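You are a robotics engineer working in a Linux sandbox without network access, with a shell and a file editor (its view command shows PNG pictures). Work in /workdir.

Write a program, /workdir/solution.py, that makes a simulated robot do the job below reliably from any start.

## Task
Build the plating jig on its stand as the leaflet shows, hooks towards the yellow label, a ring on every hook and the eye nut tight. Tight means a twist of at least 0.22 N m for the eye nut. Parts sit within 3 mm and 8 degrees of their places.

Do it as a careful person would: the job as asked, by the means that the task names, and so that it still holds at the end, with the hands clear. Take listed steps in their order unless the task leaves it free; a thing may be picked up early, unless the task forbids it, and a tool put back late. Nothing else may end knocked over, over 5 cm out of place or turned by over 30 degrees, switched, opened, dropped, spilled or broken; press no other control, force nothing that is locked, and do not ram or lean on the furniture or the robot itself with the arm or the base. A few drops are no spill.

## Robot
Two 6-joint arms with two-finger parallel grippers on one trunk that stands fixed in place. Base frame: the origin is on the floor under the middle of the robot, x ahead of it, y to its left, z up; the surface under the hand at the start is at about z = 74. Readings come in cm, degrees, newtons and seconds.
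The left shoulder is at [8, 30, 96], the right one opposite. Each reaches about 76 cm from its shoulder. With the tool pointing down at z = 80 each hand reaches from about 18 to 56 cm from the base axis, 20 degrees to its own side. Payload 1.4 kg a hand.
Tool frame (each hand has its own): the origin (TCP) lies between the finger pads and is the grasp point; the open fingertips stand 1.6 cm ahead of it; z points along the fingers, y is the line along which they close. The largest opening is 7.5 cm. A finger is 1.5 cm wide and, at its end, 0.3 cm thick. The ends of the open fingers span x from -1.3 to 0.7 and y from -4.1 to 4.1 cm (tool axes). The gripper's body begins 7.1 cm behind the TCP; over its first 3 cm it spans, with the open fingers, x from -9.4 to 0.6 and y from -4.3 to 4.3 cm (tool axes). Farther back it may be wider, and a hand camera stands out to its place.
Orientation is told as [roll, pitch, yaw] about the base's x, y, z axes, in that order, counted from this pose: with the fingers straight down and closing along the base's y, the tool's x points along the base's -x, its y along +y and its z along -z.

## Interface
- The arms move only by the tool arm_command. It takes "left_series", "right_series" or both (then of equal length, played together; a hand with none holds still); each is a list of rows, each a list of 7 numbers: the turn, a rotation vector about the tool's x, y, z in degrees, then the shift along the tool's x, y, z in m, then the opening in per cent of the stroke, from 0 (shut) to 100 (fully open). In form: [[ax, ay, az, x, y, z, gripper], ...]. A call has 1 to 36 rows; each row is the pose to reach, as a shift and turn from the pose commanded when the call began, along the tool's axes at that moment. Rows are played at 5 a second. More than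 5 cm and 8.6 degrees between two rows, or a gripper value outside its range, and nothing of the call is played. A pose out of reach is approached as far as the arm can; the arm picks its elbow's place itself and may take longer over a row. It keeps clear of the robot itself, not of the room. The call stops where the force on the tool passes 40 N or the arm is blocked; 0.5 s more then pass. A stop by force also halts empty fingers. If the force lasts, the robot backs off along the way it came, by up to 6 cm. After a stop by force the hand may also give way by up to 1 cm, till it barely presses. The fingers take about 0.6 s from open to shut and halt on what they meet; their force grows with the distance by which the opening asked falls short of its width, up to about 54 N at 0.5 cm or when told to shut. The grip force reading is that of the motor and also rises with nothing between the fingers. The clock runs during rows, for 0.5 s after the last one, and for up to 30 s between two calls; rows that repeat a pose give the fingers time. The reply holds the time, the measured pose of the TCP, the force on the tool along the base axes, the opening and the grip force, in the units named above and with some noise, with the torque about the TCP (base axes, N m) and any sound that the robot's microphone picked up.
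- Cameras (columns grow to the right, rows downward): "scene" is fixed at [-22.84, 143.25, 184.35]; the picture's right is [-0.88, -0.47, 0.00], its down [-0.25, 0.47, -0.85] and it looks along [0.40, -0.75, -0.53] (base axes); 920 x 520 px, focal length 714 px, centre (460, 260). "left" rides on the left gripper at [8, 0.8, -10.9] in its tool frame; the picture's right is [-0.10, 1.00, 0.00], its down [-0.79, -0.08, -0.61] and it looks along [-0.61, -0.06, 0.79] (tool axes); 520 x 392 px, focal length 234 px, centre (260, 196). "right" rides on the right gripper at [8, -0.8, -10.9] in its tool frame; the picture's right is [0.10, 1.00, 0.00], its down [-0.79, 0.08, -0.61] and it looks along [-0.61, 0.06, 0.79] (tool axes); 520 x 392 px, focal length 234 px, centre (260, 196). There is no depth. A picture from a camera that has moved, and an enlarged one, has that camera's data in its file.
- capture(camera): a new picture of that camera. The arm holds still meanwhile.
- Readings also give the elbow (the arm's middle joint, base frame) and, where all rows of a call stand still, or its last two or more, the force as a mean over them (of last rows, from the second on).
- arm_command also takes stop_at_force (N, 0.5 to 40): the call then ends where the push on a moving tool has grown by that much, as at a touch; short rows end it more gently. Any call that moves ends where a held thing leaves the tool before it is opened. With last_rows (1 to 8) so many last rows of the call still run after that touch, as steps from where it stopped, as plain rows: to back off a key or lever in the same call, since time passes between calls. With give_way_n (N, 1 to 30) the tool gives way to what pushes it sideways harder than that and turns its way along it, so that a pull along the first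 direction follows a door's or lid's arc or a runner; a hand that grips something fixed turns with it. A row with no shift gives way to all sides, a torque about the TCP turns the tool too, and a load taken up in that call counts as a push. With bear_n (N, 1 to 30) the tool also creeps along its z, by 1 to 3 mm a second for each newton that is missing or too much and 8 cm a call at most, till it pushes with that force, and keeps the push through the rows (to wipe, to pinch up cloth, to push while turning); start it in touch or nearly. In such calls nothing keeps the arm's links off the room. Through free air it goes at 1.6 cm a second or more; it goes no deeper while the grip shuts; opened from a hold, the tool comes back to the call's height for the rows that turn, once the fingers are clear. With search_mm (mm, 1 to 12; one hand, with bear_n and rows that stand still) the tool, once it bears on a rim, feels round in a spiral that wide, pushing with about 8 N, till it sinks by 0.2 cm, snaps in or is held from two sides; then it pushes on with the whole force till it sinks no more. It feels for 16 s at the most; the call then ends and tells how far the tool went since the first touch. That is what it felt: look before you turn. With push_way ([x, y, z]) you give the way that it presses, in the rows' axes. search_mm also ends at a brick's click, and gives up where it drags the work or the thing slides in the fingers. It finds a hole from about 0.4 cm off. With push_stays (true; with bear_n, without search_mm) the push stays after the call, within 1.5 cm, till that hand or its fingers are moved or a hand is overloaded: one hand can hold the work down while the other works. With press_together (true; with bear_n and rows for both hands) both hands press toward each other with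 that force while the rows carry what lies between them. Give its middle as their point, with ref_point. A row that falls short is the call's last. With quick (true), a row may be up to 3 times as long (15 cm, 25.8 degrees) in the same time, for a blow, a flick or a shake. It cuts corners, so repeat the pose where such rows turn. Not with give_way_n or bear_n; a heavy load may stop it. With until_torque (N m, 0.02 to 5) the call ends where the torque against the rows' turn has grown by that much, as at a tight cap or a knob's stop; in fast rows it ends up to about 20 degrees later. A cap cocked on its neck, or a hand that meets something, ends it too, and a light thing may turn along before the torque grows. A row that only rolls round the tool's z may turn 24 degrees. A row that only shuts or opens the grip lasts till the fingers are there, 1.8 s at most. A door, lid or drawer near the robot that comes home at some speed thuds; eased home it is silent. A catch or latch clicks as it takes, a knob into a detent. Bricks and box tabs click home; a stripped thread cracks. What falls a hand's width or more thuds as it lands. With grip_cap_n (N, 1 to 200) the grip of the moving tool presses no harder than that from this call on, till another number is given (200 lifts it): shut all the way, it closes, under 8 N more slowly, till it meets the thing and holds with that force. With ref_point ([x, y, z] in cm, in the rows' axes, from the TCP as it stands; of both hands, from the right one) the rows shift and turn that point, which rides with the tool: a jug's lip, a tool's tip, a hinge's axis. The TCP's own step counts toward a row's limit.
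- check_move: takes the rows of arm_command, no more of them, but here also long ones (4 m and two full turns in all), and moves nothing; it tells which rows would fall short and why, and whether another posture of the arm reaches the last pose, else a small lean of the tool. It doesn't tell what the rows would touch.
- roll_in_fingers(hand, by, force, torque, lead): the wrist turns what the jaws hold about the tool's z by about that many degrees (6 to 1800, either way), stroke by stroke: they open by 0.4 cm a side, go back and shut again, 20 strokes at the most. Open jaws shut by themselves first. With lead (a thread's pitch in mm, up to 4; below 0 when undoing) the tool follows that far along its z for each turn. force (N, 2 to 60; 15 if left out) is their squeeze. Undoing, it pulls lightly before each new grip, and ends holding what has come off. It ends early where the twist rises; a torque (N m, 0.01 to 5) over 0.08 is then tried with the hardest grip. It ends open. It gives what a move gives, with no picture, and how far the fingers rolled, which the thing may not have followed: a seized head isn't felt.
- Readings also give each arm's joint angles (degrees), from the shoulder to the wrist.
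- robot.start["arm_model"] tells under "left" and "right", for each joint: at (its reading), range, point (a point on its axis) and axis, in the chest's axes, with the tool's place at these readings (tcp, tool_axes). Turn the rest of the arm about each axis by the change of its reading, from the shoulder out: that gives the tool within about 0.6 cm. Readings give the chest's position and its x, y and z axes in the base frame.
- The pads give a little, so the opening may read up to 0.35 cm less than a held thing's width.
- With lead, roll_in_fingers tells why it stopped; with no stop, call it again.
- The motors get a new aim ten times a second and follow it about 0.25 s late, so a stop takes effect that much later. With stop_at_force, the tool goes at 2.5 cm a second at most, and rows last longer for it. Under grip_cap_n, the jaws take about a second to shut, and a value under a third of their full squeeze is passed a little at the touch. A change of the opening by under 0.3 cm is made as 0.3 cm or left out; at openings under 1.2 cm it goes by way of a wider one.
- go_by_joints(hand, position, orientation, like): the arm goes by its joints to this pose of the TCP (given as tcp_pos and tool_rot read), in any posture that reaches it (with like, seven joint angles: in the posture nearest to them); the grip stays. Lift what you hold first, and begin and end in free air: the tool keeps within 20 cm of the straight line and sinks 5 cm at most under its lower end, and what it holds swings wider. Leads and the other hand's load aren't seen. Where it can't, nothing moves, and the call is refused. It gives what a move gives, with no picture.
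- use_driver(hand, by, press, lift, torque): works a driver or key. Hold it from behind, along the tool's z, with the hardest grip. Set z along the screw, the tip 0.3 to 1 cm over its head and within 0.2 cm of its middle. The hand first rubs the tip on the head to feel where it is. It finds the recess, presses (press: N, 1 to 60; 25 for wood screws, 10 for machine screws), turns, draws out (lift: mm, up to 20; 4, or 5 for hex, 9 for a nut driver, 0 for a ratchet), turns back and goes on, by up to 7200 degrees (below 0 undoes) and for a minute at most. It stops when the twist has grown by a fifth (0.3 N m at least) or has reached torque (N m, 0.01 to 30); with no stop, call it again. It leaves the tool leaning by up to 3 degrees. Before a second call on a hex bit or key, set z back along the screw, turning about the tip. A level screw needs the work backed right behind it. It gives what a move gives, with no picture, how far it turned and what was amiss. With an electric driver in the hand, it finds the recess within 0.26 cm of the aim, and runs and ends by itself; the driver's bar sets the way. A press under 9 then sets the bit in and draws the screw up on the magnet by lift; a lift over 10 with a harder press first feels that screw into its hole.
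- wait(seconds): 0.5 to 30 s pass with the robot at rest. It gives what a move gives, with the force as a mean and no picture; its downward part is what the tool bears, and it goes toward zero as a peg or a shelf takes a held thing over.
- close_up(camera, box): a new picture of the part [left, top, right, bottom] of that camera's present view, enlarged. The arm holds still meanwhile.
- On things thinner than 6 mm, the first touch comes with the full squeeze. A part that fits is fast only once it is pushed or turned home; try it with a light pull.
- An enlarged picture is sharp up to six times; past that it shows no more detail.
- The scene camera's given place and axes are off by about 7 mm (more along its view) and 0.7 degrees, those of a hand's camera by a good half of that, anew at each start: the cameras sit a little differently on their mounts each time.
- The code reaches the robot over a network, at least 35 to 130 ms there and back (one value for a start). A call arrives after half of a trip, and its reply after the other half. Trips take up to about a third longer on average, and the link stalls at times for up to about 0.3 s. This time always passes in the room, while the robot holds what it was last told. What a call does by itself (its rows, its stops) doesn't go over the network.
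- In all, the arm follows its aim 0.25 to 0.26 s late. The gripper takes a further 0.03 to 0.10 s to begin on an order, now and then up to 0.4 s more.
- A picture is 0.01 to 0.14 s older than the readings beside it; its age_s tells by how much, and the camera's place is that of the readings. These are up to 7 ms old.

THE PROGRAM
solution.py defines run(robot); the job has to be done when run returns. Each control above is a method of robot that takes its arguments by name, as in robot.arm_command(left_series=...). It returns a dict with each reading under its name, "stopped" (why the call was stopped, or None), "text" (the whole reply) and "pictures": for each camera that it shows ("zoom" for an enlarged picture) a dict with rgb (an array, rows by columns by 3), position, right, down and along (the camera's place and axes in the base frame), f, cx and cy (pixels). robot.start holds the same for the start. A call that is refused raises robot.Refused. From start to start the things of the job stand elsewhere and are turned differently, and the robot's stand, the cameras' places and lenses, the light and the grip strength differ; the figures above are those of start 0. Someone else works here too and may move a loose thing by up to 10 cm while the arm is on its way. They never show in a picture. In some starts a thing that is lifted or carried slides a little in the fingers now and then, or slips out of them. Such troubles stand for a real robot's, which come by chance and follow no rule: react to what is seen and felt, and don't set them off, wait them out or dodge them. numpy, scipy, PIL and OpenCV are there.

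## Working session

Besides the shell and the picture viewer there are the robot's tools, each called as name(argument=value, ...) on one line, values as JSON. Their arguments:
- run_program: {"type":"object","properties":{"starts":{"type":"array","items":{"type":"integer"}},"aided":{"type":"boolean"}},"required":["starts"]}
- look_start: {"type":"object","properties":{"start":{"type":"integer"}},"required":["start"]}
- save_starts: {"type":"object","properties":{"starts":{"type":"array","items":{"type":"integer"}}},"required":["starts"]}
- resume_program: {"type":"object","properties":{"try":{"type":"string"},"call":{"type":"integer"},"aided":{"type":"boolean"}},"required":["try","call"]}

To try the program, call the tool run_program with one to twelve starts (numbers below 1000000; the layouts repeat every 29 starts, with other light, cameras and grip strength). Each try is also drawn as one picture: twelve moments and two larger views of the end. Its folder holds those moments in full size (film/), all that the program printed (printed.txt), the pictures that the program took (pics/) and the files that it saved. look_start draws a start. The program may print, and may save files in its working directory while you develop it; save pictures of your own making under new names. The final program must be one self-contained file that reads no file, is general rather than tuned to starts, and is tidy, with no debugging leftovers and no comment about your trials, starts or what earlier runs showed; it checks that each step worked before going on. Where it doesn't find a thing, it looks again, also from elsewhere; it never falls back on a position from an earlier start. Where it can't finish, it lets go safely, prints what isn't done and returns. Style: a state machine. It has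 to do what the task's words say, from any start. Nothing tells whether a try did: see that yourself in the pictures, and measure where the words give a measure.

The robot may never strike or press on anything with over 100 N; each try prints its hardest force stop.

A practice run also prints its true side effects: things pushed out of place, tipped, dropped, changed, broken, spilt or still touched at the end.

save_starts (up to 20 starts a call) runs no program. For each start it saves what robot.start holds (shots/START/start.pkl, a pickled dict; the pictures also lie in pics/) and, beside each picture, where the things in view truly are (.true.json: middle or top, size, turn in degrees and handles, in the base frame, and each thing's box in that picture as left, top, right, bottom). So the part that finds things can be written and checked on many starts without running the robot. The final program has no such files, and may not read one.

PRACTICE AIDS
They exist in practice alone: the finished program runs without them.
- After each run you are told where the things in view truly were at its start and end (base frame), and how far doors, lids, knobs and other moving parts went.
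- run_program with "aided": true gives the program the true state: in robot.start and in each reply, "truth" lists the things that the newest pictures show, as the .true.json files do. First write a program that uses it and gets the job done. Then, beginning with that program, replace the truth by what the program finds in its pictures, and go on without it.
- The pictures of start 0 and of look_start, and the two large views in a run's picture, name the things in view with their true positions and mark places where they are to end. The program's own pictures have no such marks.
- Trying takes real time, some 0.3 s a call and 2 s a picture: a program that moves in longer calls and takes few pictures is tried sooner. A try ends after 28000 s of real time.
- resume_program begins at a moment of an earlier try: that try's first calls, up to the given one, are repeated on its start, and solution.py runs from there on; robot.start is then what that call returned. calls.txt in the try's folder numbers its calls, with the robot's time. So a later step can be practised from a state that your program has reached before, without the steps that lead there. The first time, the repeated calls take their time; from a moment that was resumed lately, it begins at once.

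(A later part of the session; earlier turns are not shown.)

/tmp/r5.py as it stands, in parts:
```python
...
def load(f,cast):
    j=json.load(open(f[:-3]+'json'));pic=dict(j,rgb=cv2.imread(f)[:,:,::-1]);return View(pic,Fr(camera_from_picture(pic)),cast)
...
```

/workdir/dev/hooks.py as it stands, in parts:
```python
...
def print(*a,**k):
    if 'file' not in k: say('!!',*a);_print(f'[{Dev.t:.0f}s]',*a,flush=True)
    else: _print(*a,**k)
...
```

run_program(starts=[178,179,180,181,182,183,184,185,186,187,188,189])

```text
start 178: the program ran to its end; ended at 1401 s after 715 calls; force stops 0; side effects: none; picture: runs/030_start178/film.png
truly, at the start (base frame, cm): spacer tube middle [33.2, 16.4, 77.0], turned 15.0 degrees; hook bar middle [32.6, 34.6, 74.8], turned -93.0 degrees; large ring middle [41.4, -13.7, 77.4], turned -90.0 degrees; large ring middle [45.2, -13.7, 77.4], turned -90.0 degrees; large ring middle [49.4, -13.7, 77.4], turned -90.0 degrees; large ring middle [54.0, -13.7, 77.4], turned -90.0 degrees; spacer tube middle [27.0, -16.4, 77.0], turned -108.0 degrees; hook bar middle [42.5, 45.7, 74.8], turned 101.0 degrees; triangle ring middle [41.2, -21.5, 77.1], turned -90.0 degrees; triangle ring middle [45.4, -21.5, 77.1], turned -90.0 degrees; triangle ring middle [49.6, -21.5, 77.1], turned -90.0 degrees; triangle ring middle [53.8, -21.5, 77.1], turned -90.0 degrees; spacer tube middle [33.1, 0.9, 77.0], turned -20.0 degrees; hook bar middle [61.8, 27.4, 74.8], turned 108.0 degrees; small ring middle [41.0, -29.3, 76.7], turned -90.0 degrees; small ring middle [45.2, -29.3, 76.7], turned -90.0 degrees
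truly, at the end (base frame, cm): spacer tube middle [54.4, 8.5, 86.2], turned 83.0 degrees; hook bar middle [53.3, 8.6, 82.4], turned -91.0 degrees; large ring middle [52.2, 20.6, 80.1], turned -91.0 degrees; large ring middle [51.9, 12.6, 80.1], turned -91.0 degrees; large ring middle [51.7, -3.3, 80.1], turned -92.0 degrees; large ring middle [51.8, 4.6, 80.2], turned -92.0 degrees; spacer tube middle [54.4, 8.5, 78.6], turned -25.0 degrees; hook bar middle [53.4, 8.6, 90.0], turned -92.0 degrees; triangle ring middle [52.4, 20.3, 87.4], turned 91.0 degrees; triangle ring middle [51.7, -3.8, 87.5], turned 82.0 degrees; triangle ring middle [52.0, 4.7, 88.1], turned -93.0 degrees; triangle ring middle [52.3, 13.0, 87.5], turned 89.0 degrees; spacer tube middle [54.4, 8.5, 93.8], turned 51.0 degrees; hook bar middle [53.4, 8.5, 97.6], turned -94.0 degrees; small ring middle [52.4, 12.6, 95.9], turned -94.0 degrees; small ring middle [52.8, 20.6, 95.9], turned -93.0 degrees
reach: the washer does not show before the hand
grasp: the small ring is not as it was seen
grasp: the small ring is not as it was seen
grasp: the small ring is not as it was seen
grasp: the small ring is not as it was seen
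bring: the arm did not get there: out of its reach
reach: the washer does not show before the hand
The jig is built.

start 179: the program ran to its end; ended at 1618 s after 833 calls; force stops 0; side effects: none; picture: runs/030_start179/film.png
truly, at the start (base frame, cm): spacer tube middle [28.2, 13.8, 77.0], turned -115.0 degrees; hook bar middle [30.4, 58.4, 74.8], turned 86.0 degrees; large ring middle [36.4, 1.3, 77.4], turned -90.0 degrees; large ring middle [40.2, 1.3, 77.4], turned -90.0 degrees; large ring middle [44.4, 1.3, 77.4], turned -90.0 degrees; large ring middle [49.0, 1.3, 77.4], turned -90.0 degrees; spacer tube middle [58.5, 14.6, 77.0], turned -152.0 degrees; hook bar middle [42.7, 55.5, 74.8], turned -94.0 degrees; triangle ring middle [36.2, -6.5, 77.1], turned -90.0 degrees; triangle ring middle [40.4, -6.5, 77.1], turned -90.0 degrees; triangle ring middle [44.6, -6.5, 77.1], turned -90.0 degrees; triangle ring middle [48.8, -6.5, 77.1], turned -90.0 degrees; spacer tube middle [57.0, 22.1, 77.0], turned -47.0 degrees; hook bar middle [70.6, 48.7, 74.8], turned 67.0 degrees; small ring middle [36.0, -14.3, 76.7], turned -90.0 degrees; small ring middle [40.2, -14.3, 76.7], turned -90.0 degrees
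truly, at the end (base frame, cm): spacer tube middle [49.5, 23.5, 93.8], turned -45.0 degrees; hook bar middle [48.3, 23.6, 90.0], turned -91.0 degrees; large ring middle [46.8, 11.5, 80.1], turned -91.0 degrees; large ring middle [47.1, 35.5, 80.1], turned 91.0 degrees; large ring middle [47.0, 19.5, 80.1], turned -93.0 degrees; large ring middle [47.0, 27.5, 80.2], turned -91.0 degrees; spacer tube middle [49.5, 23.5, 78.6], turned -153.0 degrees; hook bar middle [48.3, 23.5, 82.4], turned -91.0 degrees; triangle ring middle [46.6, 11.3, 87.5], turned 91.0 degrees; triangle ring middle [46.8, 19.6, 88.1], turned 90.0 degrees; triangle ring middle [47.2, 35.6, 88.1], turned 88.0 degrees; triangle ring middle [46.9, 27.4, 87.4], turned 90.0 degrees; spacer tube middle [49.5, 23.5, 86.2], turned -112.0 degrees; hook bar middle [48.4, 23.6, 97.6], turned -94.0 degrees; small ring middle [47.3, 27.7, 96.0], turned 87.0 degrees; small ring middle [46.2, 11.7, 95.9], turned 88.0 degrees
The jig is built.

start 180: the program ran to its end; ended at 1492 s after 787 calls; force stops 0; side effects: none; picture: runs/030_start180/film.png
truly, at the start (base frame, cm): spacer tube middle [48.5, 26.7, 77.0], turned 66.0 degrees; hook bar middle [30.0, 37.5, 74.8], turned 90.0 degrees; large ring middle [41.4, -13.7, 77.4], turned -90.0 degrees; large ring middle [45.2, -13.7, 77.4], turned -90.0 degrees; large ring middle [49.4, -13.7, 77.4], turned -90.0 degrees; large ring middle [54.0, -13.7, 77.4], turned -90.0 degrees; spacer tube middle [36.5, 1.3, 77.0], turned -128.0 degrees; hook bar middle [38.4, 31.6, 74.8], turned -93.0 degrees; triangle ring middle [41.2, -21.5, 77.1], turned -90.0 degrees; triangle ring middle [45.4, -21.5, 77.1], turned -90.0 degrees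; triangle ring middle [49.6, -21.5, 77.1], turned -90.0 degrees; triangle ring middle [53.8, -21.5, 77.1], turned -90.0 degrees; spacer tube middle [44.4, 7.3, 77.0], turned 148.0 degrees; hook bar middle [67.1, 35.7, 74.8], turned 27.0 degrees; small ring middle [41.0, -29.3, 76.7], turned -90.0 degrees; small ring middle [45.2, -29.3, 76.7], turned -90.0 degrees
truly, at the end (base frame, cm): spacer tube middle [54.5, 8.5, 93.8], turned 91.0 degrees; hook bar middle [53.4, 8.5, 90.0], turned -91.0 degrees; large ring middle [52.1, 12.6, 80.2], turned -89.0 degrees; large ring middle [52.3, 20.5, 80.2], turned -91.0 degrees; large ring middle [51.9, -3.5, 80.1], turned -91.0 degrees; large ring middle [52.1, 4.6, 80.1], turned -91.0 degrees; spacer tube middle [54.5, 8.5, 78.6], turned -45.0 degrees; hook bar middle [53.4, 8.5, 82.4], turned -91.0 degrees; triangle ring middle [52.1, 12.6, 88.1], turned -87.0 degrees; triangle ring middle [52.2, 20.9, 87.5], turned -93.0 degrees; triangle ring middle [51.9, 4.5, 88.1], turned -95.0 degrees; triangle ring middle [51.8, -3.9, 87.5], turned -90.0 degrees; spacer tube middle [54.4, 8.5, 86.2], turned -136.0 degrees; hook bar middle [53.4, 8.6, 97.6], turned -92.0 degrees; small ring middle [52.4, 20.6, 95.9], turned 89.0 degrees; small ring middle [52.0, 12.6, 96.0], turned -93.0 degrees
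grasp: the small ring is not as it was seen
grasp: the small ring is not as it was seen
grasp: the small ring is not as it was seen
lift: the washer slipped out
The jig is built.

start 181: the program ran to its end; ended at 1308 s after 665 calls; force stops 0; side effects: none; picture: runs/030_start181/film.png
truly, at the start (base frame, cm): spacer tube middle [35.3, 10.6, 77.0], turned 54.0 degrees; hook bar middle [38.4, 41.5, 74.8], turned -89.0 degrees; large ring middle [41.4, -8.7, 77.4], turned -90.0 degrees; large ring middle [45.2, -8.7, 77.4], turned -90.0 degrees; large ring middle [49.4, -8.7, 77.4], turned -90.0 degrees; large ring middle [54.0, -8.7, 77.4], turned -90.0 degrees; spacer tube middle [51.2, 27.2, 77.0], turned -81.0 degrees; hook bar middle [48.0, 43.6, 74.8], turned -83.0 degrees; triangle ring middle [41.2, -16.5, 77.1], turned -90.0 degrees; triangle ring middle [45.4, -16.5, 77.1], turned -90.0 degrees; triangle ring middle [49.6, -16.5, 77.1], turned -90.0 degrees; triangle ring middle [53.8, -16.5, 77.1], turned -90.0 degrees; spacer tube middle [30.9, 38.6, 77.0], turned 176.0 degrees; hook bar middle [60.7, 44.5, 74.8], turned 82.0 degrees; small ring middle [41.0, -24.3, 76.7], turned -90.0 degrees; small ring middle [45.2, -24.3, 76.7], turned -90.0 degrees
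truly, at the end (base frame, cm): spacer tube middle [54.4, 13.5, 86.2], turned 132.0 degrees; hook bar middle [53.3, 13.6, 90.0], turned -91.0 degrees; large ring middle [52.3, 25.5, 80.1], turned -70.0 degrees; large ring middle [52.0, 1.5, 80.1], turned -91.0 degrees; large ring middle [52.0, 17.5, 80.2], turned -91.0 degrees; large ring middle [52.0, 9.5, 80.1], turned -91.0 degrees; spacer tube middle [54.4, 13.5, 78.6], turned -92.0 degrees; hook bar middle [53.4, 13.5, 82.4], turned -91.0 degrees; triangle ring middle [52.3, 25.3, 87.5], turned 88.0 degrees; triangle ring middle [52.0, 17.6, 88.1], turned -89.0 degrees; triangle ring middle [51.8, 1.2, 87.5], turned -91.0 degrees; triangle ring middle [51.9, 9.7, 88.1], turned -94.0 degrees; spacer tube middle [54.4, 13.5, 93.8], turned 72.0 degrees; hook bar middle [53.4, 13.5, 97.6], turned -93.0 degrees; small ring middle [52.0, 17.7, 95.9], turned -93.0 degrees; small ring middle [52.9, 25.6, 96.0], turned -94.0 degrees
The jig is built.

start 182: the program ran to its end; ended at 1452 s after 707 calls; force stops 0; side effects: none; picture: runs/030_start182/film.png
truly, at the start (base frame, cm): spacer tube middle [55.2, 8.5, 77.0], turned 57.0 degrees; hook bar middle [36.2, 44.3, 74.8], turned 107.0 degrees; large ring middle [41.4, -3.7, 77.4], turned -90.0 degrees; large ring middle [45.2, -3.7, 77.4], turned -90.0 degrees; large ring middle [49.4, -3.7, 77.4], turned -90.0 degrees; large ring middle [54.0, -3.7, 77.4], turned -90.0 degrees; spacer tube middle [40.1, 2.0, 77.0], turned 121.0 degrees; hook bar middle [56.5, 53.1, 74.8], turned 45.0 degrees; triangle ring middle [41.2, -11.5, 77.1], turned -90.0 degrees; triangle ring middle [45.4, -11.5, 77.1], turned -90.0 degrees; triangle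 ring middle [49.6, -11.5, 77.1], turned -90.0 degrees; triangle ring middle [53.8, -11.5, 77.1], turned -90.0 degrees; spacer tube middle [35.2, 18.3, 77.0], turned -73.0 degrees; hook bar middle [65.4, 33.9, 74.8], turned -11.0 degrees; small ring middle [41.0, -19.3, 76.7], turned -90.0 degrees; small ring middle [45.2, -19.3, 76.7], turned -90.0 degrees
truly, at the end (base frame, cm): spacer tube middle [54.5, 18.4, 78.6], turned 37.0 degrees; hook bar middle [53.4, 18.4, 82.4], turned -91.0 degrees; large ring middle [52.1, 30.5, 80.1], turned 90.0 degrees; large ring middle [52.0, 22.4, 80.2], turned -91.0 degrees; large ring middle [51.6, 6.4, 80.1], turned -92.0 degrees; large ring middle [52.1, 14.4, 80.1], turned -91.0 degrees; spacer tube middle [54.4, 18.5, 86.2], turned 152.0 degrees; hook bar middle [53.4, 18.6, 97.6], turned -95.0 degrees; triangle ring middle [52.3, 30.2, 87.5], turned 90.0 degrees; triangle ring middle [52.0, 22.5, 88.1], turned -87.0 degrees; triangle ring middle [52.2, 14.5, 88.1], turned -85.0 degrees; triangle ring middle [52.0, 6.1, 87.5], turned -89.0 degrees; spacer tube middle [54.5, 18.5, 93.8], turned -14.0 degrees; hook bar middle [53.4, 18.5, 90.0], turned -90.0 degrees; small ring middle [52.3, 22.8, 95.9], turned 82.0 degrees; small ring middle [53.1, 30.7, 96.0], turned -94.0 degrees
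grasp: the large ring is not as it was seen
grasp: the small ring is not as it was seen
grasp: the small ring is not as it was seen
reach: the washer does not show before the hand
The jig is built.

start 183: the program ran to its end; ended at 1650 s after 857 calls; force stops 0; side effects: none; picture: runs/030_start183/film.png
truly, at the start (base frame, cm): spacer tube middle [41.2, 9.6, 77.0], turned -150.0 degrees; hook bar middle [39.1, 45.7, 74.8], turned -76.0 degrees; large ring middle [36.4, -13.7, 77.4], turned -90.0 degrees; large ring middle [40.2, -13.7, 77.4], turned -90.0 degrees; large ring middle [44.4, -13.7, 77.4], turned -90.0 degrees; large ring middle [49.0, -13.7, 77.4], turned -90.0 degrees; spacer tube middle [40.9, 24.9, 77.0], turned -38.0 degrees; hook bar middle [67.4, 37.4, 74.8], turned -97.0 degrees; triangle ring middle [36.2, -21.5, 77.1], turned -90.0 degrees; triangle ring middle [40.4, -21.5, 77.1], turned -90.0 degrees; triangle ring middle [44.6, -21.5, 77.1], turned -90.0 degrees; triangle ring middle [48.8, -21.5, 77.1], turned -90.0 degrees; spacer tube middle [44.6, -4.7, 77.0], turned -8.0 degrees; hook bar middle [50.9, 32.0, 74.8], turned -94.0 degrees; small ring middle [36.0, -29.3, 76.7], turned -90.0 degrees; small ring middle [40.2, -29.3, 76.7], turned -90.0 degrees
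truly, at the end (base frame, cm): spacer tube middle [49.4, 8.5, 93.8], turned -148.0 degrees; hook bar middle [48.4, 8.5, 97.6], turned -94.0 degrees; large ring middle [47.2, 20.6, 80.1], turned -95.0 degrees; large ring middle [46.5, -3.4, 80.2], turned -90.0 degrees; large ring middle [47.0, 12.5, 80.2], turned -94.0 degrees; large ring middle [47.0, 4.6, 80.1], turned -91.0 degrees; spacer tube middle [49.4, 8.5, 86.2], turned 7.0 degrees; hook bar middle [48.4, 8.6, 90.0], turned -92.0 degrees; triangle ring middle [47.3, 21.0, 87.5], turned -93.0 degrees; triangle ring middle [47.0, 12.3, 87.5], turned -92.0 degrees; triangle ring middle [47.0, 4.6, 88.1], turned -96.0 degrees; triangle ring middle [46.6, -3.8, 87.5], turned -92.0 degrees; spacer tube middle [49.5, 8.4, 78.6], turned 13.0 degrees; hook bar middle [48.3, 8.5, 82.4], turned -92.0 degrees; small ring middle [47.8, 20.6, 96.0], turned -88.0 degrees; small ring middle [47.2, 12.7, 95.9], turned -99.0 degrees
bring: the arm did not get there: out of its reach
bring: the arm did not get there: out of its reach
bring: the arm did not get there: out of its reach
bring: the arm did not get there: out of its reach
bring: the arm did not get there: out of its reach
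bring: the arm did not get there: out of its reach
bring: the arm did not get there: out of its reach
bring: the arm did not get there: out of its reach
bring: the arm did not get there: out of its reach
bring: the arm did not get there: out of its reach
bring: the arm did not get there: out of its reach
bring: the arm did not get there: out of its reach
bring: the arm did not get there: out of its reach
bring: the arm did not get there: out of its reach
check: the triangle ring does not show where it was put
hang: the triangle ring did not go over its hook
hang: the triangle ring did not go over its hook
The jig is built.

start 184: the program ran to its end; ended at 1540 s after 764 calls; force stops 0; side effects: none; picture: runs/030_start184/film.png
truly, at the start (base frame, cm): spacer tube middle [42.6, 1.1, 77.0], turned 115.0 degrees; hook bar middle [34.8, 42.3, 74.8], turned 56.0 degrees; large ring middle [41.4, -8.7, 77.4], turned -90.0 degrees; large ring middle [45.2, -8.7, 77.4], turned -90.0 degrees; large ring middle [49.4, -8.7, 77.4], turned -90.0 degrees; large ring middle [54.0, -8.7, 77.4], turned -90.0 degrees; spacer tube middle [68.2, 21.7, 77.0], turned 58.0 degrees; hook bar middle [49.8, 48.1, 74.8], turned 94.0 degrees; triangle ring middle [41.2, -16.5, 77.1], turned -90.0 degrees; triangle ring middle [45.4, -16.5, 77.1], turned -90.0 degrees; triangle ring middle [49.6, -16.5, 77.1], turned -90.0 degrees; triangle ring middle [53.8, -16.5, 77.1], turned -90.0 degrees; spacer tube middle [55.7, 24.4, 77.0], turned 60.0 degrees; hook bar middle [61.4, 48.4, 74.8], turned 97.0 degrees; small ring middle [41.0, -24.3, 76.7], turned -90.0 degrees; small ring middle [45.2, -24.3, 76.7], turned -90.0 degrees
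truly, at the end (base frame, cm): spacer tube middle [54.5, 13.4, 86.2], turned -158.0 degrees; hook bar middle [53.4, 13.5, 82.4], turned -91.0 degrees; large ring middle [52.2, 25.5, 80.1], turned 89.0 degrees; large ring middle [52.0, 1.5, 80.1], turned -91.0 degrees; large ring middle [51.9, 17.5, 80.1], turned -91.0 degrees; large ring middle [52.2, 9.5, 80.2], turned -88.0 degrees; spacer tube middle [54.4, 13.5, 93.8], turned 111.0 degrees; hook bar middle [53.3, 13.4, 90.0], turned -88.0 degrees; triangle ring middle [52.2, 9.5, 88.1], turned -88.0 degrees; triangle ring middle [51.8, 17.4, 88.1], turned -86.0 degrees; triangle ring middle [52.3, 1.1, 87.5], turned -86.0 degrees; triangle ring middle [51.4, 25.4, 88.0], turned 89.0 degrees; spacer tube middle [54.5, 13.5, 78.6], turned 105.0 degrees; hook bar middle [53.4, 13.5, 97.6], turned -92.0 degrees; small ring middle [52.1, 17.5, 96.0], turned -91.0 degrees; small ring middle [52.2, 25.5, 95.9], turned -99.0 degrees
reach: the bar does not show before the hand
The jig is built.

start 185: the program ran to its end; ended at 1447 s after 740 calls; force stops 0; side effects: none; picture: runs/030_start185/film.png
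truly, at the start (base frame, cm): spacer tube middle [73.0, 22.2, 77.0], turned 0.0 degrees; hook bar middle [29.4, 41.6, 74.8], turned 72.0 degrees; large ring middle [36.4, -8.7, 77.4], turned -90.0 degrees; large ring middle [40.2, -8.7, 77.4], turned -90.0 degrees; large ring middle [44.4, -8.7, 77.4], turned -90.0 degrees; large ring middle [49.0, -8.7, 77.4], turned -90.0 degrees; spacer tube middle [39.3, 14.1, 77.0], turned 78.0 degrees; hook bar middle [41.7, 37.9, 74.8], turned -83.0 degrees; triangle ring middle [36.2, -16.5, 77.1], turned -90.0 degrees; triangle ring middle [40.4, -16.5, 77.1], turned -90.0 degrees; triangle ring middle [44.6, -16.5, 77.1], turned -90.0 degrees; triangle ring middle [48.8, -16.5, 77.1], turned -90.0 degrees; spacer tube middle [26.4, -5.4, 77.0], turned -121.0 degrees; hook bar middle [65.8, 42.1, 74.8], turned 14.0 degrees; small ring middle [36.0, -24.3, 76.7], turned -90.0 degrees; small ring middle [40.2, -24.3, 76.7], turned -90.0 degrees
truly, at the end (base frame, cm): spacer tube middle [49.5, 13.4, 78.6], turned 10.0 degrees; hook bar middle [48.4, 13.6, 90.0], turned -97.0 degrees; large ring middle [47.0, 25.6, 80.1], turned 91.0 degrees; large ring middle [47.1, 17.6, 80.1], turned -92.0 degrees; large ring middle [46.8, 1.4, 80.1], turned -91.0 degrees; large ring middle [46.9, 9.5, 80.1], turned -90.0 degrees; spacer tube middle [49.5, 13.5, 93.8], turned 173.0 degrees; hook bar middle [48.4, 13.5, 82.4], turned -91.0 degrees; triangle ring middle [47.2, 17.9, 88.1], turned -99.0 degrees; triangle ring middle [48.8, 25.7, 88.1], turned -97.0 degrees; triangle ring middle [46.5, 9.8, 88.1], turned -98.0 degrees; triangle ring middle [45.4, 1.6, 87.5], turned -93.0 degrees; spacer tube middle [49.5, 13.5, 86.2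], turned -20.0 degrees; hook bar middle [48.3, 13.5, 97.6], turned -92.0 degrees; small ring middle [47.2, 17.5, 96.0], turned 85.0 degrees; small ring middle [47.4, 25.5, 96.0], turned -88.0 degrees
grasp: the large ring is not as it was seen
grasp: the triangle ring is not between the fingers
The jig is built.

start 186: the program ran to its end; ended at 1356 s after 706 calls; force stops 0; side effects: none; picture: runs/030_start186/film.png
truly, at the start (base frame, cm): spacer tube middle [35.0, 10.4, 77.0], turned 158.0 degrees; hook bar middle [38.4, 34.4, 74.8], turned -110.0 degrees; large ring middle [46.4, -18.7, 77.4], turned -90.0 degrees; large ring middle [50.2, -18.7, 77.4], turned -90.0 degrees; large ring middle [54.4, -18.7, 77.4], turned -90.0 degrees; large ring middle [59.0, -18.7, 77.4], turned -90.0 degrees; spacer tube middle [44.7, -9.9, 77.0], turned -166.0 degrees; hook bar middle [50.4, 29.5, 74.8], turned -90.0 degrees; triangle ring middle [46.2, -26.5, 77.1], turned -90.0 degrees; triangle ring middle [50.4, -26.5, 77.1], turned -90.0 degrees; triangle ring middle [54.6, -26.5, 77.1], turned -90.0 degrees; triangle ring middle [58.8, -26.5, 77.1], turned -90.0 degrees; spacer tube middle [52.4, -9.1, 77.0], turned 173.0 degrees; hook bar middle [69.9, 24.0, 74.8], turned -77.0 degrees; small ring middle [46.0, -34.3, 76.7], turned -90.0 degrees; small ring middle [50.2, -34.3, 76.7], turned -90.0 degrees
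truly, at the end (base frame, cm): spacer tube middle [59.5, 3.5, 93.8], turned -140.0 degrees; hook bar middle [58.4, 3.6, 90.0], turned -95.0 degrees; large ring middle [56.8, 15.4, 80.1], turned -90.0 degrees; large ring middle [57.0, -8.5, 80.1], turned -90.0 degrees; large ring middle [57.2, 7.4, 80.1], turned -90.0 degrees; large ring middle [57.1, -0.5, 80.1], turned -91.0 degrees; spacer tube middle [59.5, 3.5, 86.2], turned -95.0 degrees; hook bar middle [58.3, 3.5, 97.6], turned -92.0 degrees; triangle ring middle [55.9, -8.6, 87.5], turned 88.0 degrees; triangle ring middle [58.0, 15.5, 87.4], turned 85.0 degrees; triangle ring middle [56.5, -0.2, 88.1], turned -97.0 degrees; triangle ring middle [57.2, 8.1, 87.5], turned 78.0 degrees; spacer tube middle [59.4, 3.5, 78.6], turned -141.0 degrees; hook bar middle [58.4, 3.5, 82.4], turned -90.0 degrees; small ring middle [56.7, -8.5, 96.0], turned -94.0 degrees; small ring middle [56.9, -0.5, 95.9], turned -92.0 degrees
grasp: the large ring is not as it was seen
The jig is built.

start 187: the program ran to its end; ended at 1499 s after 774 calls; force stops 0; side effects: none; picture: runs/030_start187/film.png
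truly, at the start (base frame, cm): spacer tube middle [30.1, -17.4, 77.0], turned 142.0 degrees; hook bar middle [38.2, 36.4, 74.8], turned 90.0 degrees; large ring middle [41.4, -18.7, 77.4], turned -90.0 degrees; large ring middle [45.2, -18.7, 77.4], turned -90.0 degrees; large ring middle [49.4, -18.7, 77.4], turned -90.0 degrees; large ring middle [54.0, -18.7, 77.4], turned -90.0 degrees; spacer tube middle [66.5, 5.3, 77.0], turned 57.0 degrees; hook bar middle [48.6, 34.6, 74.8], turned -91.0 degrees; triangle ring middle [41.2, -26.5, 77.1], turned -90.0 degrees; triangle ring middle [45.4, -26.5, 77.1], turned -90.0 degrees; triangle ring middle [49.6, -26.5, 77.1], turned -90.0 degrees; triangle ring middle [53.8, -26.5, 77.1], turned -90.0 degrees; hook bar middle [72.7, 22.5, 74.8], turned 166.0 degrees; small ring middle [41.0, -34.3, 76.7], turned -90.0 degrees; small ring middle [45.2, -34.3, 76.7], turned -90.0 degrees; small ring middle [49.4, -34.3, 76.7], turned -90.0 degrees
truly, at the end (base frame, cm): spacer tube middle [54.4, 3.5, 86.2], turned -132.0 degrees; hook bar middle [53.3, 3.6, 90.0], turned -91.0 degrees; large ring middle [52.0, 15.5, 80.1], turned -79.0 degrees; large ring middle [52.2, 7.5, 80.2], turned -91.0 degrees; large ring middle [51.8, -8.5, 80.2], turned -91.0 degrees; large ring middle [52.0, -0.4, 80.1], turned -93.0 degrees; spacer tube middle [54.5, 3.5, 78.6], turned 103.0 degrees; hook bar middle [53.4, 3.5, 82.4], turned -91.0 degrees; triangle ring middle [51.9, 7.2, 87.5], turned 88.0 degrees; triangle ring middle [52.1, 15.9, 87.5], turned -95.0 degrees; triangle ring middle [51.6, -8.7, 87.5], turned 89.0 degrees; triangle ring middle [52.0, -0.4, 88.1], turned -95.0 degrees; spacer tube middle [54.5, 3.5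, 93.8], turned 50.0 degrees; hook bar middle [53.4, 3.6, 97.6], turned -97.0 degrees; small ring middle [52.5, 7.8, 95.9], turned -98.0 degrees; small ring middle [53.5, 15.7, 95.9], turned 84.0 degrees
bring: the arm did not get there: out of its reach
bring: the arm did not get there: out of its reach
bring: the arm did not get there: out of its reach
grasp: the small ring is not as it was seen
grasp: the small ring is not as it was seen
hang: the small ring did not go over its hook
The jig is built.

start 188: the program ran to its end; ended at 1080 s after 571 calls; force stops 0; side effects: none; picture: runs/030_start188/film.png
truly, at the start (base frame, cm): spacer tube middle [36.0, 31.5, 77.0], turned 58.0 degrees; hook bar middle [24.9, 27.5, 74.8], turned -109.0 degrees; large ring middle [31.4, -3.7, 77.4], turned -90.0 degrees; large ring middle [35.2, -3.7, 77.4], turned -90.0 degrees; large ring middle [39.4, -3.7, 77.4], turned -90.0 degrees; large ring middle [44.0, -3.7, 77.4], turned -90.0 degrees; spacer tube middle [43.7, 4.7, 77.0], turned -9.0 degrees; hook bar middle [37.4, 49.6, 74.8], turned -89.0 degrees; triangle ring middle [31.2, -11.5, 77.1], turned -90.0 degrees; triangle ring middle [35.4, -11.5, 77.1], turned -90.0 degrees; triangle ring middle [39.6, -11.5, 77.1], turned -90.0 degrees; triangle ring middle [43.8, -11.5, 77.1], turned -90.0 degrees; spacer tube middle [55.1, 17.5, 77.0], turned -171.0 degrees; hook bar middle [49.6, 42.5, 74.8], turned 111.0 degrees; small ring middle [31.0, -19.3, 76.7], turned -90.0 degrees; small ring middle [35.2, -19.3, 76.7], turned -90.0 degrees
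truly, at the end (base frame, cm): spacer tube middle [44.4, 18.5, 93.8], turned 120.0 degrees; hook bar middle [43.4, 18.5, 90.0], turned -90.0 degrees; large ring middle [42.1, 6.5, 80.2], turned -88.0 degrees; large ring middle [41.9, 30.5, 80.1], turned 91.0 degrees; large ring middle [41.9, 14.4, 80.1], turned -90.0 degrees; large ring middle [42.0, 22.5, 80.2], turned -89.0 degrees; spacer tube middle [44.5, 18.5, 78.6], turned 39.0 degrees; hook bar middle [43.4, 18.5, 82.4], turned -90.0 degrees; triangle ring middle [42.0, 6.1, 87.5], turned 89.0 degrees; triangle ring middle [42.1, 22.5, 88.1], turned -89.0 degrees; triangle ring middle [41.8, 30.9, 87.5], turned -91.0 degrees; triangle ring middle [41.8, 14.5, 88.1], turned -92.0 degrees; spacer tube middle [44.5, 18.5, 86.2], turned -109.0 degrees; hook bar middle [43.3, 18.5, 97.6], turned -91.0 degrees; small ring middle [42.3, 30.5, 96.0], turned 88.0 degrees; small ring middle [42.0, 22.6, 96.0], turned 87.0 degrees
Not done: 1 x nut

start 189: the program ran to its end; ended at 838 s after 446 calls; force stops 0; side effects: none; picture: runs/030_start189/film.png
truly, at the start (base frame, cm): spacer tube middle [35.3, 34.0, 77.0], turned -108.0 degrees; hook bar middle [25.4, 46.2, 74.8], turned 87.0 degrees; large ring middle [36.4, 1.3, 77.4], turned -90.0 degrees; large ring middle [40.2, 1.3, 77.4], turned -90.0 degrees; large ring middle [44.4, 1.3, 77.4], turned -90.0 degrees; large ring middle [49.0, 1.3, 77.4], turned -90.0 degrees; spacer tube middle [23.1, 25.3, 77.0], turned -18.0 degrees; hook bar middle [45.9, 57.3, 74.8], turned -79.0 degrees; triangle ring middle [36.2, -6.5, 77.1], turned -90.0 degrees; triangle ring middle [40.4, -6.5, 77.1], turned -90.0 degrees; triangle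 ring middle [44.6, -6.5, 77.1], turned -90.0 degrees; triangle ring middle [48.8, -6.5, 77.1], turned -90.0 degrees; spacer tube middle [41.5, 35.7, 77.0], turned 107.0 degrees; hook bar middle [60.5, 44.7, 74.8], turned 110.0 degrees; small ring middle [36.0, -14.3, 76.7], turned -90.0 degrees; small ring middle [40.2, -14.3, 76.7], turned -90.0 degrees
truly, at the end (base frame, cm): spacer tube middle [49.5, 23.4, 78.6], turned -171.0 degrees; hook bar middle [23.4, 42.9, 74.8], turned 90.0 degrees; large ring middle [47.1, 35.5, 80.2], turned 89.0 degrees; large ring middle [46.8, 27.5, 80.2], turned 90.0 degrees; large ring middle [46.9, 11.5, 80.2], turned -91.0 degrees; large ring middle [47.0, 19.5, 80.1], turned -91.0 degrees; spacer tube middle [49.4, 23.5, 93.8], turned 173.0 degrees; hook bar middle [48.4, 23.5, 82.4], turned -91.0 degrees; triangle ring middle [47.0, 35.5, 88.1], turned -89.0 degrees; triangle ring middle [47.1, 27.6, 88.1], turned -88.0 degrees; triangle ring middle [47.0, 19.5, 88.1], turned 88.0 degrees; triangle ring middle [47.0, 11.1, 87.5], turned -89.0 degrees; spacer tube middle [49.4, 23.5, 86.2], turned 143.0 degrees; hook bar middle [48.3, 23.5, 90.0], turned -91.0 degrees; small ring middle [36.0, -14.3, 76.7], turned -90.0 degrees; small ring middle [40.2, -14.3, 76.7], turned -90.0 degrees
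grasp: the bar is not as it was seen
Not done: 1 x bar, 1 x washer, 1 x nut
```

```bash
cd /workdir; ls runs/030_start188 runs/030_start188/film; ls runs/030_start188/pics | wc -l; tail -30 runs/030_start188/calls.txt | cut -c1-200; tail -5 runs/030_start189/calls.txt | cut -c1-200
```

```text
runs/030_start188:
calls.txt
film
film.png
pics
printed.txt
solution.py

runs/030_start188/film:
00_0s.png
01_44s.png
02_80s.png
03_122s.png
04_180s.png
05_261s.png
06_329s.png
07_459s.png
08_641s.png
09_800s.png
10_943s.png
11_1080s.png
492
542 1035.8 s arm_command
543 1035.9 s close_up
544 1040.6 s arm_command
545 1046.4 s arm_command
546 1046.5 s capture
547 1046.8 s close_up
548 1048.3 s capture
549 1048.6 s close_up
550 1053.5 s arm_command
551 1053.5 s close_up
552 1053.8 s close_up
553 1057.7 s arm_command
554 1057.8 s close_up
555 1060.1 s arm_command
556 1060.2 s close_up
557 1060.5 s close_up
558 1062.8 s arm_command
559 1062.9 s close_up
560 1065.4 s arm_command
561 1065.4 s close_up
562 1065.8 s close_up
563 1068.1 s arm_command
564 1068.2 s close_up
565 1070.7 s arm_command
566 1070.8 s close_up
567 1071.1 s close_up
568 1073.3 s arm_command
569 1073.4 s close_up
570 1076.2 s arm_command
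571 1080.4 s arm_command
442 831.6 s close_up
443 834.5 s arm_command
444 834.5 s close_up
445 834.9 s close_up
446 837.6 s arm_command
```

View /workdir/runs/030_start188/film.png

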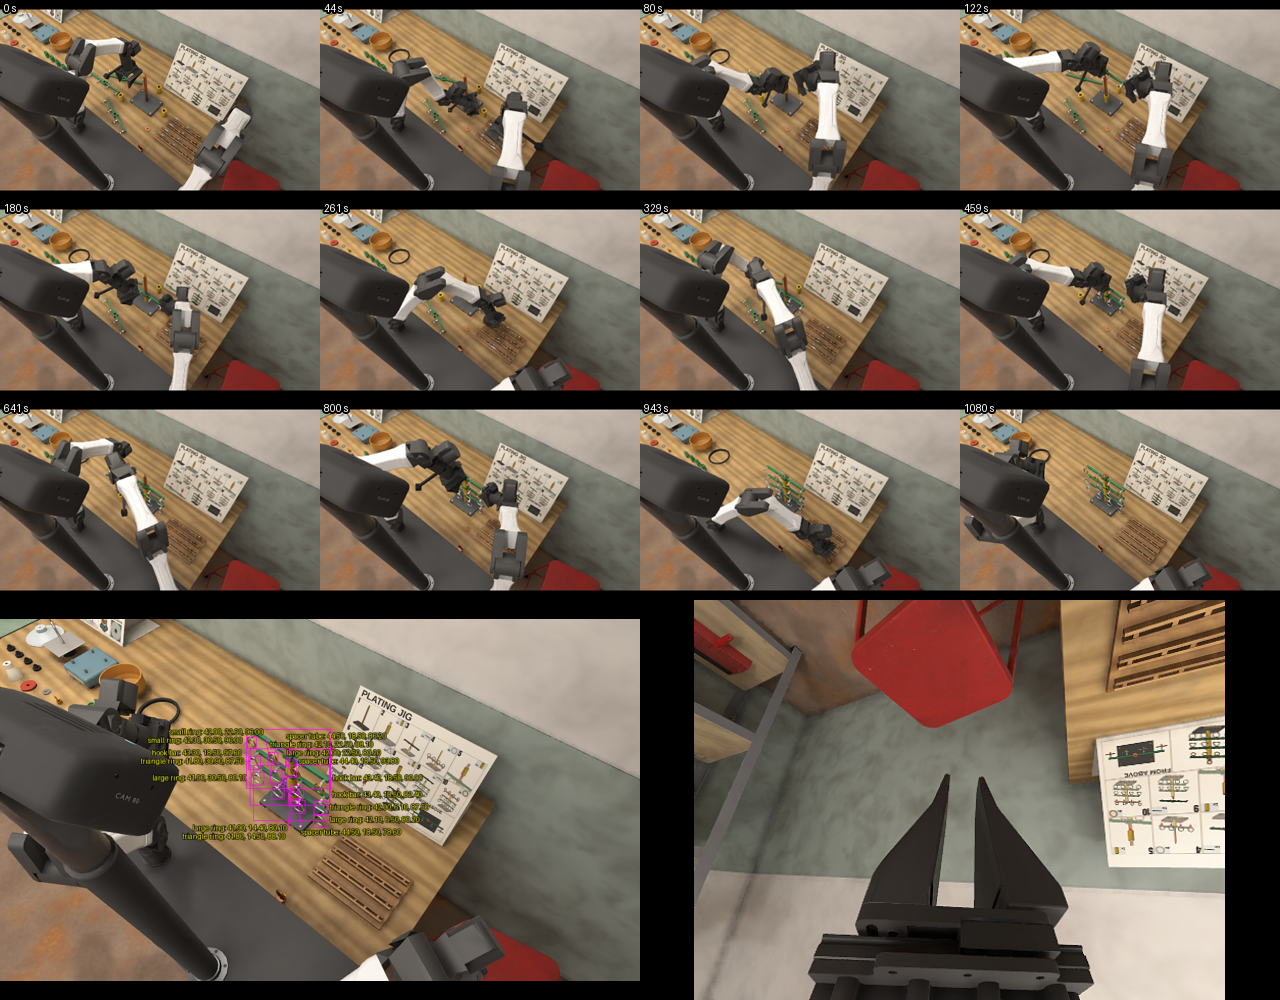

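View /workdir/runs/030_start189/film.png

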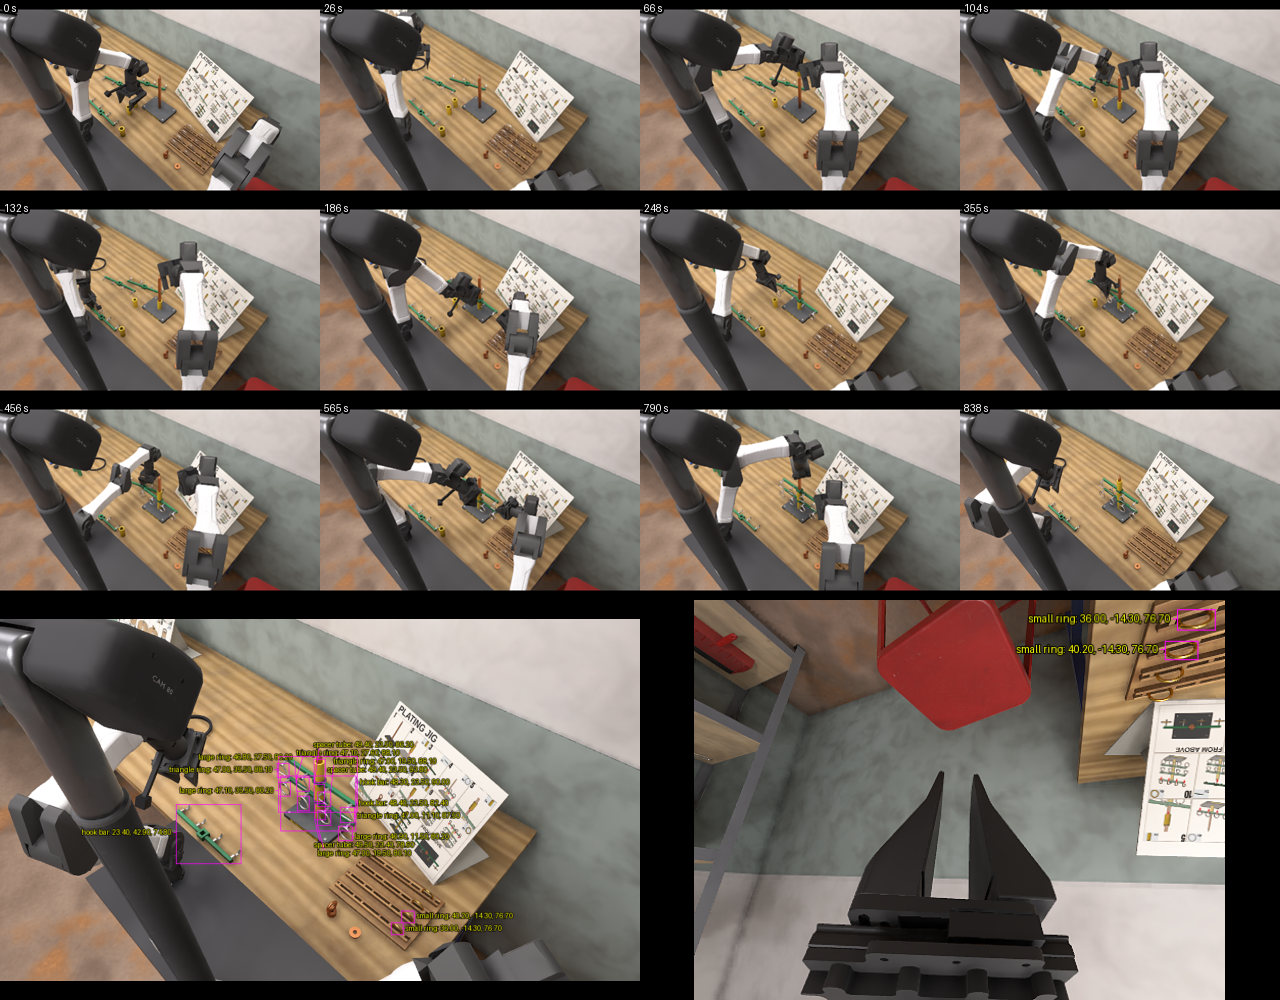

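```bash
cd /workdir && sed -n 30,80p dev/mock.py; python - <<'E'
import pickle
L=pickle.load(open('/workdir/dev/lay.pkl','rb'))
for l in (14,15): print(l,L[l])
E
awk 'NR>495 && NR<548' runs/030_start188/calls.txt | awk '{printf "%s %s %s; ", $1,$2,substr($4,1,3)}'
```

```text
        if NOISE and t.parent is hand.tool and M.state=='lift': t.T=nudge(NOISE*M.rng.normal(size=6)*([.15,.03,.15,.06,.06,.04] if t.kind in RING_KINDS else [.1,.02,.1,.01,.03,.01]))@t.T
        if F and t.support()=='bar' and M.state=='check_ring' and M.rng.random()<0.1: t.T=t.T@turn('z',10)
    return [M.rng.random()>=F for t in things]
Bench.look=look;Bench.look_at=lambda s,h,t:s.look(h,[t])[0];Bench.fit_fingers=lambda *a:None
def scan(self,hand,points,fallen):
    M.pics+=1
    for kind in self.missing():
        if M.rng.random()<0.5:
            t=Thing(self.belief,kind,None,shift(*points.mean(0)),ON_TABLE);t.lost=True
            rests=resting(kind,True);rest=rests[M.rng.integers(len(rests))]
            sp=M.b.planner.free_spots(t,5,rest);t.put(None,sp[-1],ON_TABLE);self.things.append(t)
            if V: print('   found',kind,t.T[:3,3],t.T[:3,2])
Bench.scan=scan
def stand_of(l): r=min(LAY[l]['large ring']);return np.array([r[0]+13.1,r[1]+22.2])
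def build(l,seed):
    rng=M.rng=np.random.default_rng(seed)
    b=M.b=Builder(R());be=b.bench;s=stand_of(l)
    for h in be.hands:
        h.lag[:]=0;h.aim=h.joints=h.reading=PARKED.copy();h.linkage.read(h.joints)
        if NOISE: h.base.T=h.base.T@nudge(rng.normal(size=6)*[.4,.4,.4,.008,.008,.008]);h.linkage.offsets=rng.normal(size=6)*[1,.7,1,1.5,1.5,2];h.linkage.read(h.joints)
    def add(kind,x,y,yaw):
        t=Thing(be.belief,kind,None,shift(x,y,TABLE)@turn('z',yaw)@resting(kind)[0],ON_TABLE);be.things.append(t);return t
    if l in REAL and l!=28 and not os.environ.get('OLD'):
        for kind,v in REAL[l]:
            t=add(kind,v[0],v[1],v[5])
            if kind=='rack': be.things+=[Thing(be.belief,k,t,T,IN_SLOT) for k,T in RING_SLOTS]
        b.begin();b.survey=b.choose;return b
    add('stand',*s,0);rack=add('rack',*(s+[-6.8,-30]),0)
    be.things+=[Thing(be.belief,k,rack,T,IN_SLOT) for k,T in RING_SLOTS]
    add('leaflet',*(s+([13.5,-rng.uniform(15,28)] if seed%2 else [12,-17])),0 if seed%2 else -20)
    for x,y,a in LAY[l]['hook bar']:
        T=shift(x,y)@turn('z',a+90)@shift(1.15);add('bar',T[0,3],T[1,3],a+90)
    for x,y,a in LAY[l]['spacer tube']: add('tube',x,y,a)
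    spots=[np.array(t[:2])-stand_of(k) for k in range(28) for t in LAY[k]['spacer tube']]+[(-24,-32),(-23,-43),(-20,-20)]*6
    for kind in ['tube']*(3-len(LAY[l]['spacer tube']))+['bar']*(3-len(LAY[l]['hook bar']))+['washer','nut']:
        for _ in range(999):
            p=s+spots[rng.integers(len(spots))] if kind!='bar' else s+[rng.uniform(-25,10),rng.uniform(25,40)]
            pts=np.array([[*p,TABLE+0.7]]) if kind!='bar' else np.array([[p[0],p[1]+d,TABLE+.7] for d in(-12,-6,0,6,12)])
            if p[0]>23 and (kind=='bar' or min(np.hypot(p[0]-6,p[1]-30),np.hypot(p[0]-6,p[1]+30))<67) and min(sh.distance(carry(inverse(T),pts)).min() for sh,T in be.solids())>4:break
        add(kind,*p,rng.uniform(0,360)*(kind!='bar'))
    b.begin();b.survey=b.choose;return b
def traced(name):
    f=getattr(Builder,name)
    def g(self):
        M.state=name;t=time.process_time()
        try: r=f(self)
        finally: M.cpu[name]=M.cpu.get(name,0)+time.process_time()-t
        if name in('put_aside','give_up','search','rethink','face_nut'): M.seq.append('<'+name+'>')
        if r is not None and r.__name__=='reach':
            p=self.plan;tag={'offer':'=','check_ring':'^'}.get(name,'')+p.hand.side[0].upper()+p.thing.kind[:2]+('' if p.berth.anchor else '~' if p.hold.lifts else '>');M.seq.append(tag)
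            if V: print(tag,p.thing.world()[:3,3],(p.thing.world()@p.grasp)[:3,2],p.hold.cost,p.berth.place()[:3,3],'t',round(M.t))
14 {'spacer tube': [[36.0, 31.5, 58.0], [43.7, 4.7, -9.0], [55.1, 17.5, -171.0]], 'hook bar': [[24.9, 27.5, -109.0], [37.4, 49.6, -89.0], [49.6, 42.5, 111.0]], 'large ring': [[31.4, -3.7, -90.0], [35.2, -3.7, -90.0], [39.4, -3.7, -90.0], [44.0, -3.7, -90.0]], 'triangle ring': [[31.2, -11.5, -90.0], [35.4, -11.5, -90.0], [39.6, -11.5, -90.0], [43.8, -11.5, -90.0]], 'small ring': [[31.0, -19.3, -90.0], [35.2, -19.3, -90.0]]}
15 {'spacer tube': [[35.3, 34.0, -108.0], [23.1, 25.3, -18.0], [41.5, 35.7, 107.0]], 'hook bar': [[25.4, 46.2, 87.0], [45.9, 57.3, -79.0], [60.5, 44.7, 110.0]], 'large ring': [[36.4, 1.3, -90.0], [40.2, 1.3, -90.0], [44.4, 1.3, -90.0], [49.0, 1.3, -90.0]], 'triangle ring': [[36.2, -6.5, -90.0], [40.4, -6.5, -90.0], [44.6, -6.5, -90.0], [48.8, -6.5, -90.0]], 'small ring': [[36.0, -14.3, -90.0], [40.2, -14.3, -90.0]]}
496 944.2 arm; 497 946.2 arm; 498 946.2 clo; 499 955.0 arm; 500 956.1 arm; 501 962.0 arm; 502 962.0 clo; 503 962.3 clo; 504 962.7 clo; 505 962.9 clo; 506 969.0 arm; 507 971.2 arm; 508 974.0 arm; 509 979.8 arm; 510 979.9 clo; 511 980.2 clo; 512 981.2 arm; 513 982.4 arm; 514 983.2 go_; 515 985.6 arm; 516 985.6 clo; 517 986.0 clo; 518 992.2 arm; 519 997.4 arm; 520 997.5 clo; 521 997.8 clo; 522 998.2 clo; 523 1000.6 arm; 524 1000.7 clo; 525 1004.7 arm; 526 1004.8 clo; 527 1006.6 arm; 528 1006.7 clo; 529 1008.7 arm; 530 1010.3 arm; 531 1012.5 arm; 532 1012.6 clo; 533 1020.3 arm; 534 1020.5 clo; 535 1022.4 arm; 536 1025.0 arm; 537 1027.6 arm; 538 1027.7 clo; 539 1030.7 arm; 540 1032.0 arm; 541 1033.4 arm; 542 1035.8 arm; 543 1035.9 clo; 544 1040.6 arm; 545 1046.4 arm; 546 1046.5 cap; 547 1046.8 clo; 
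```

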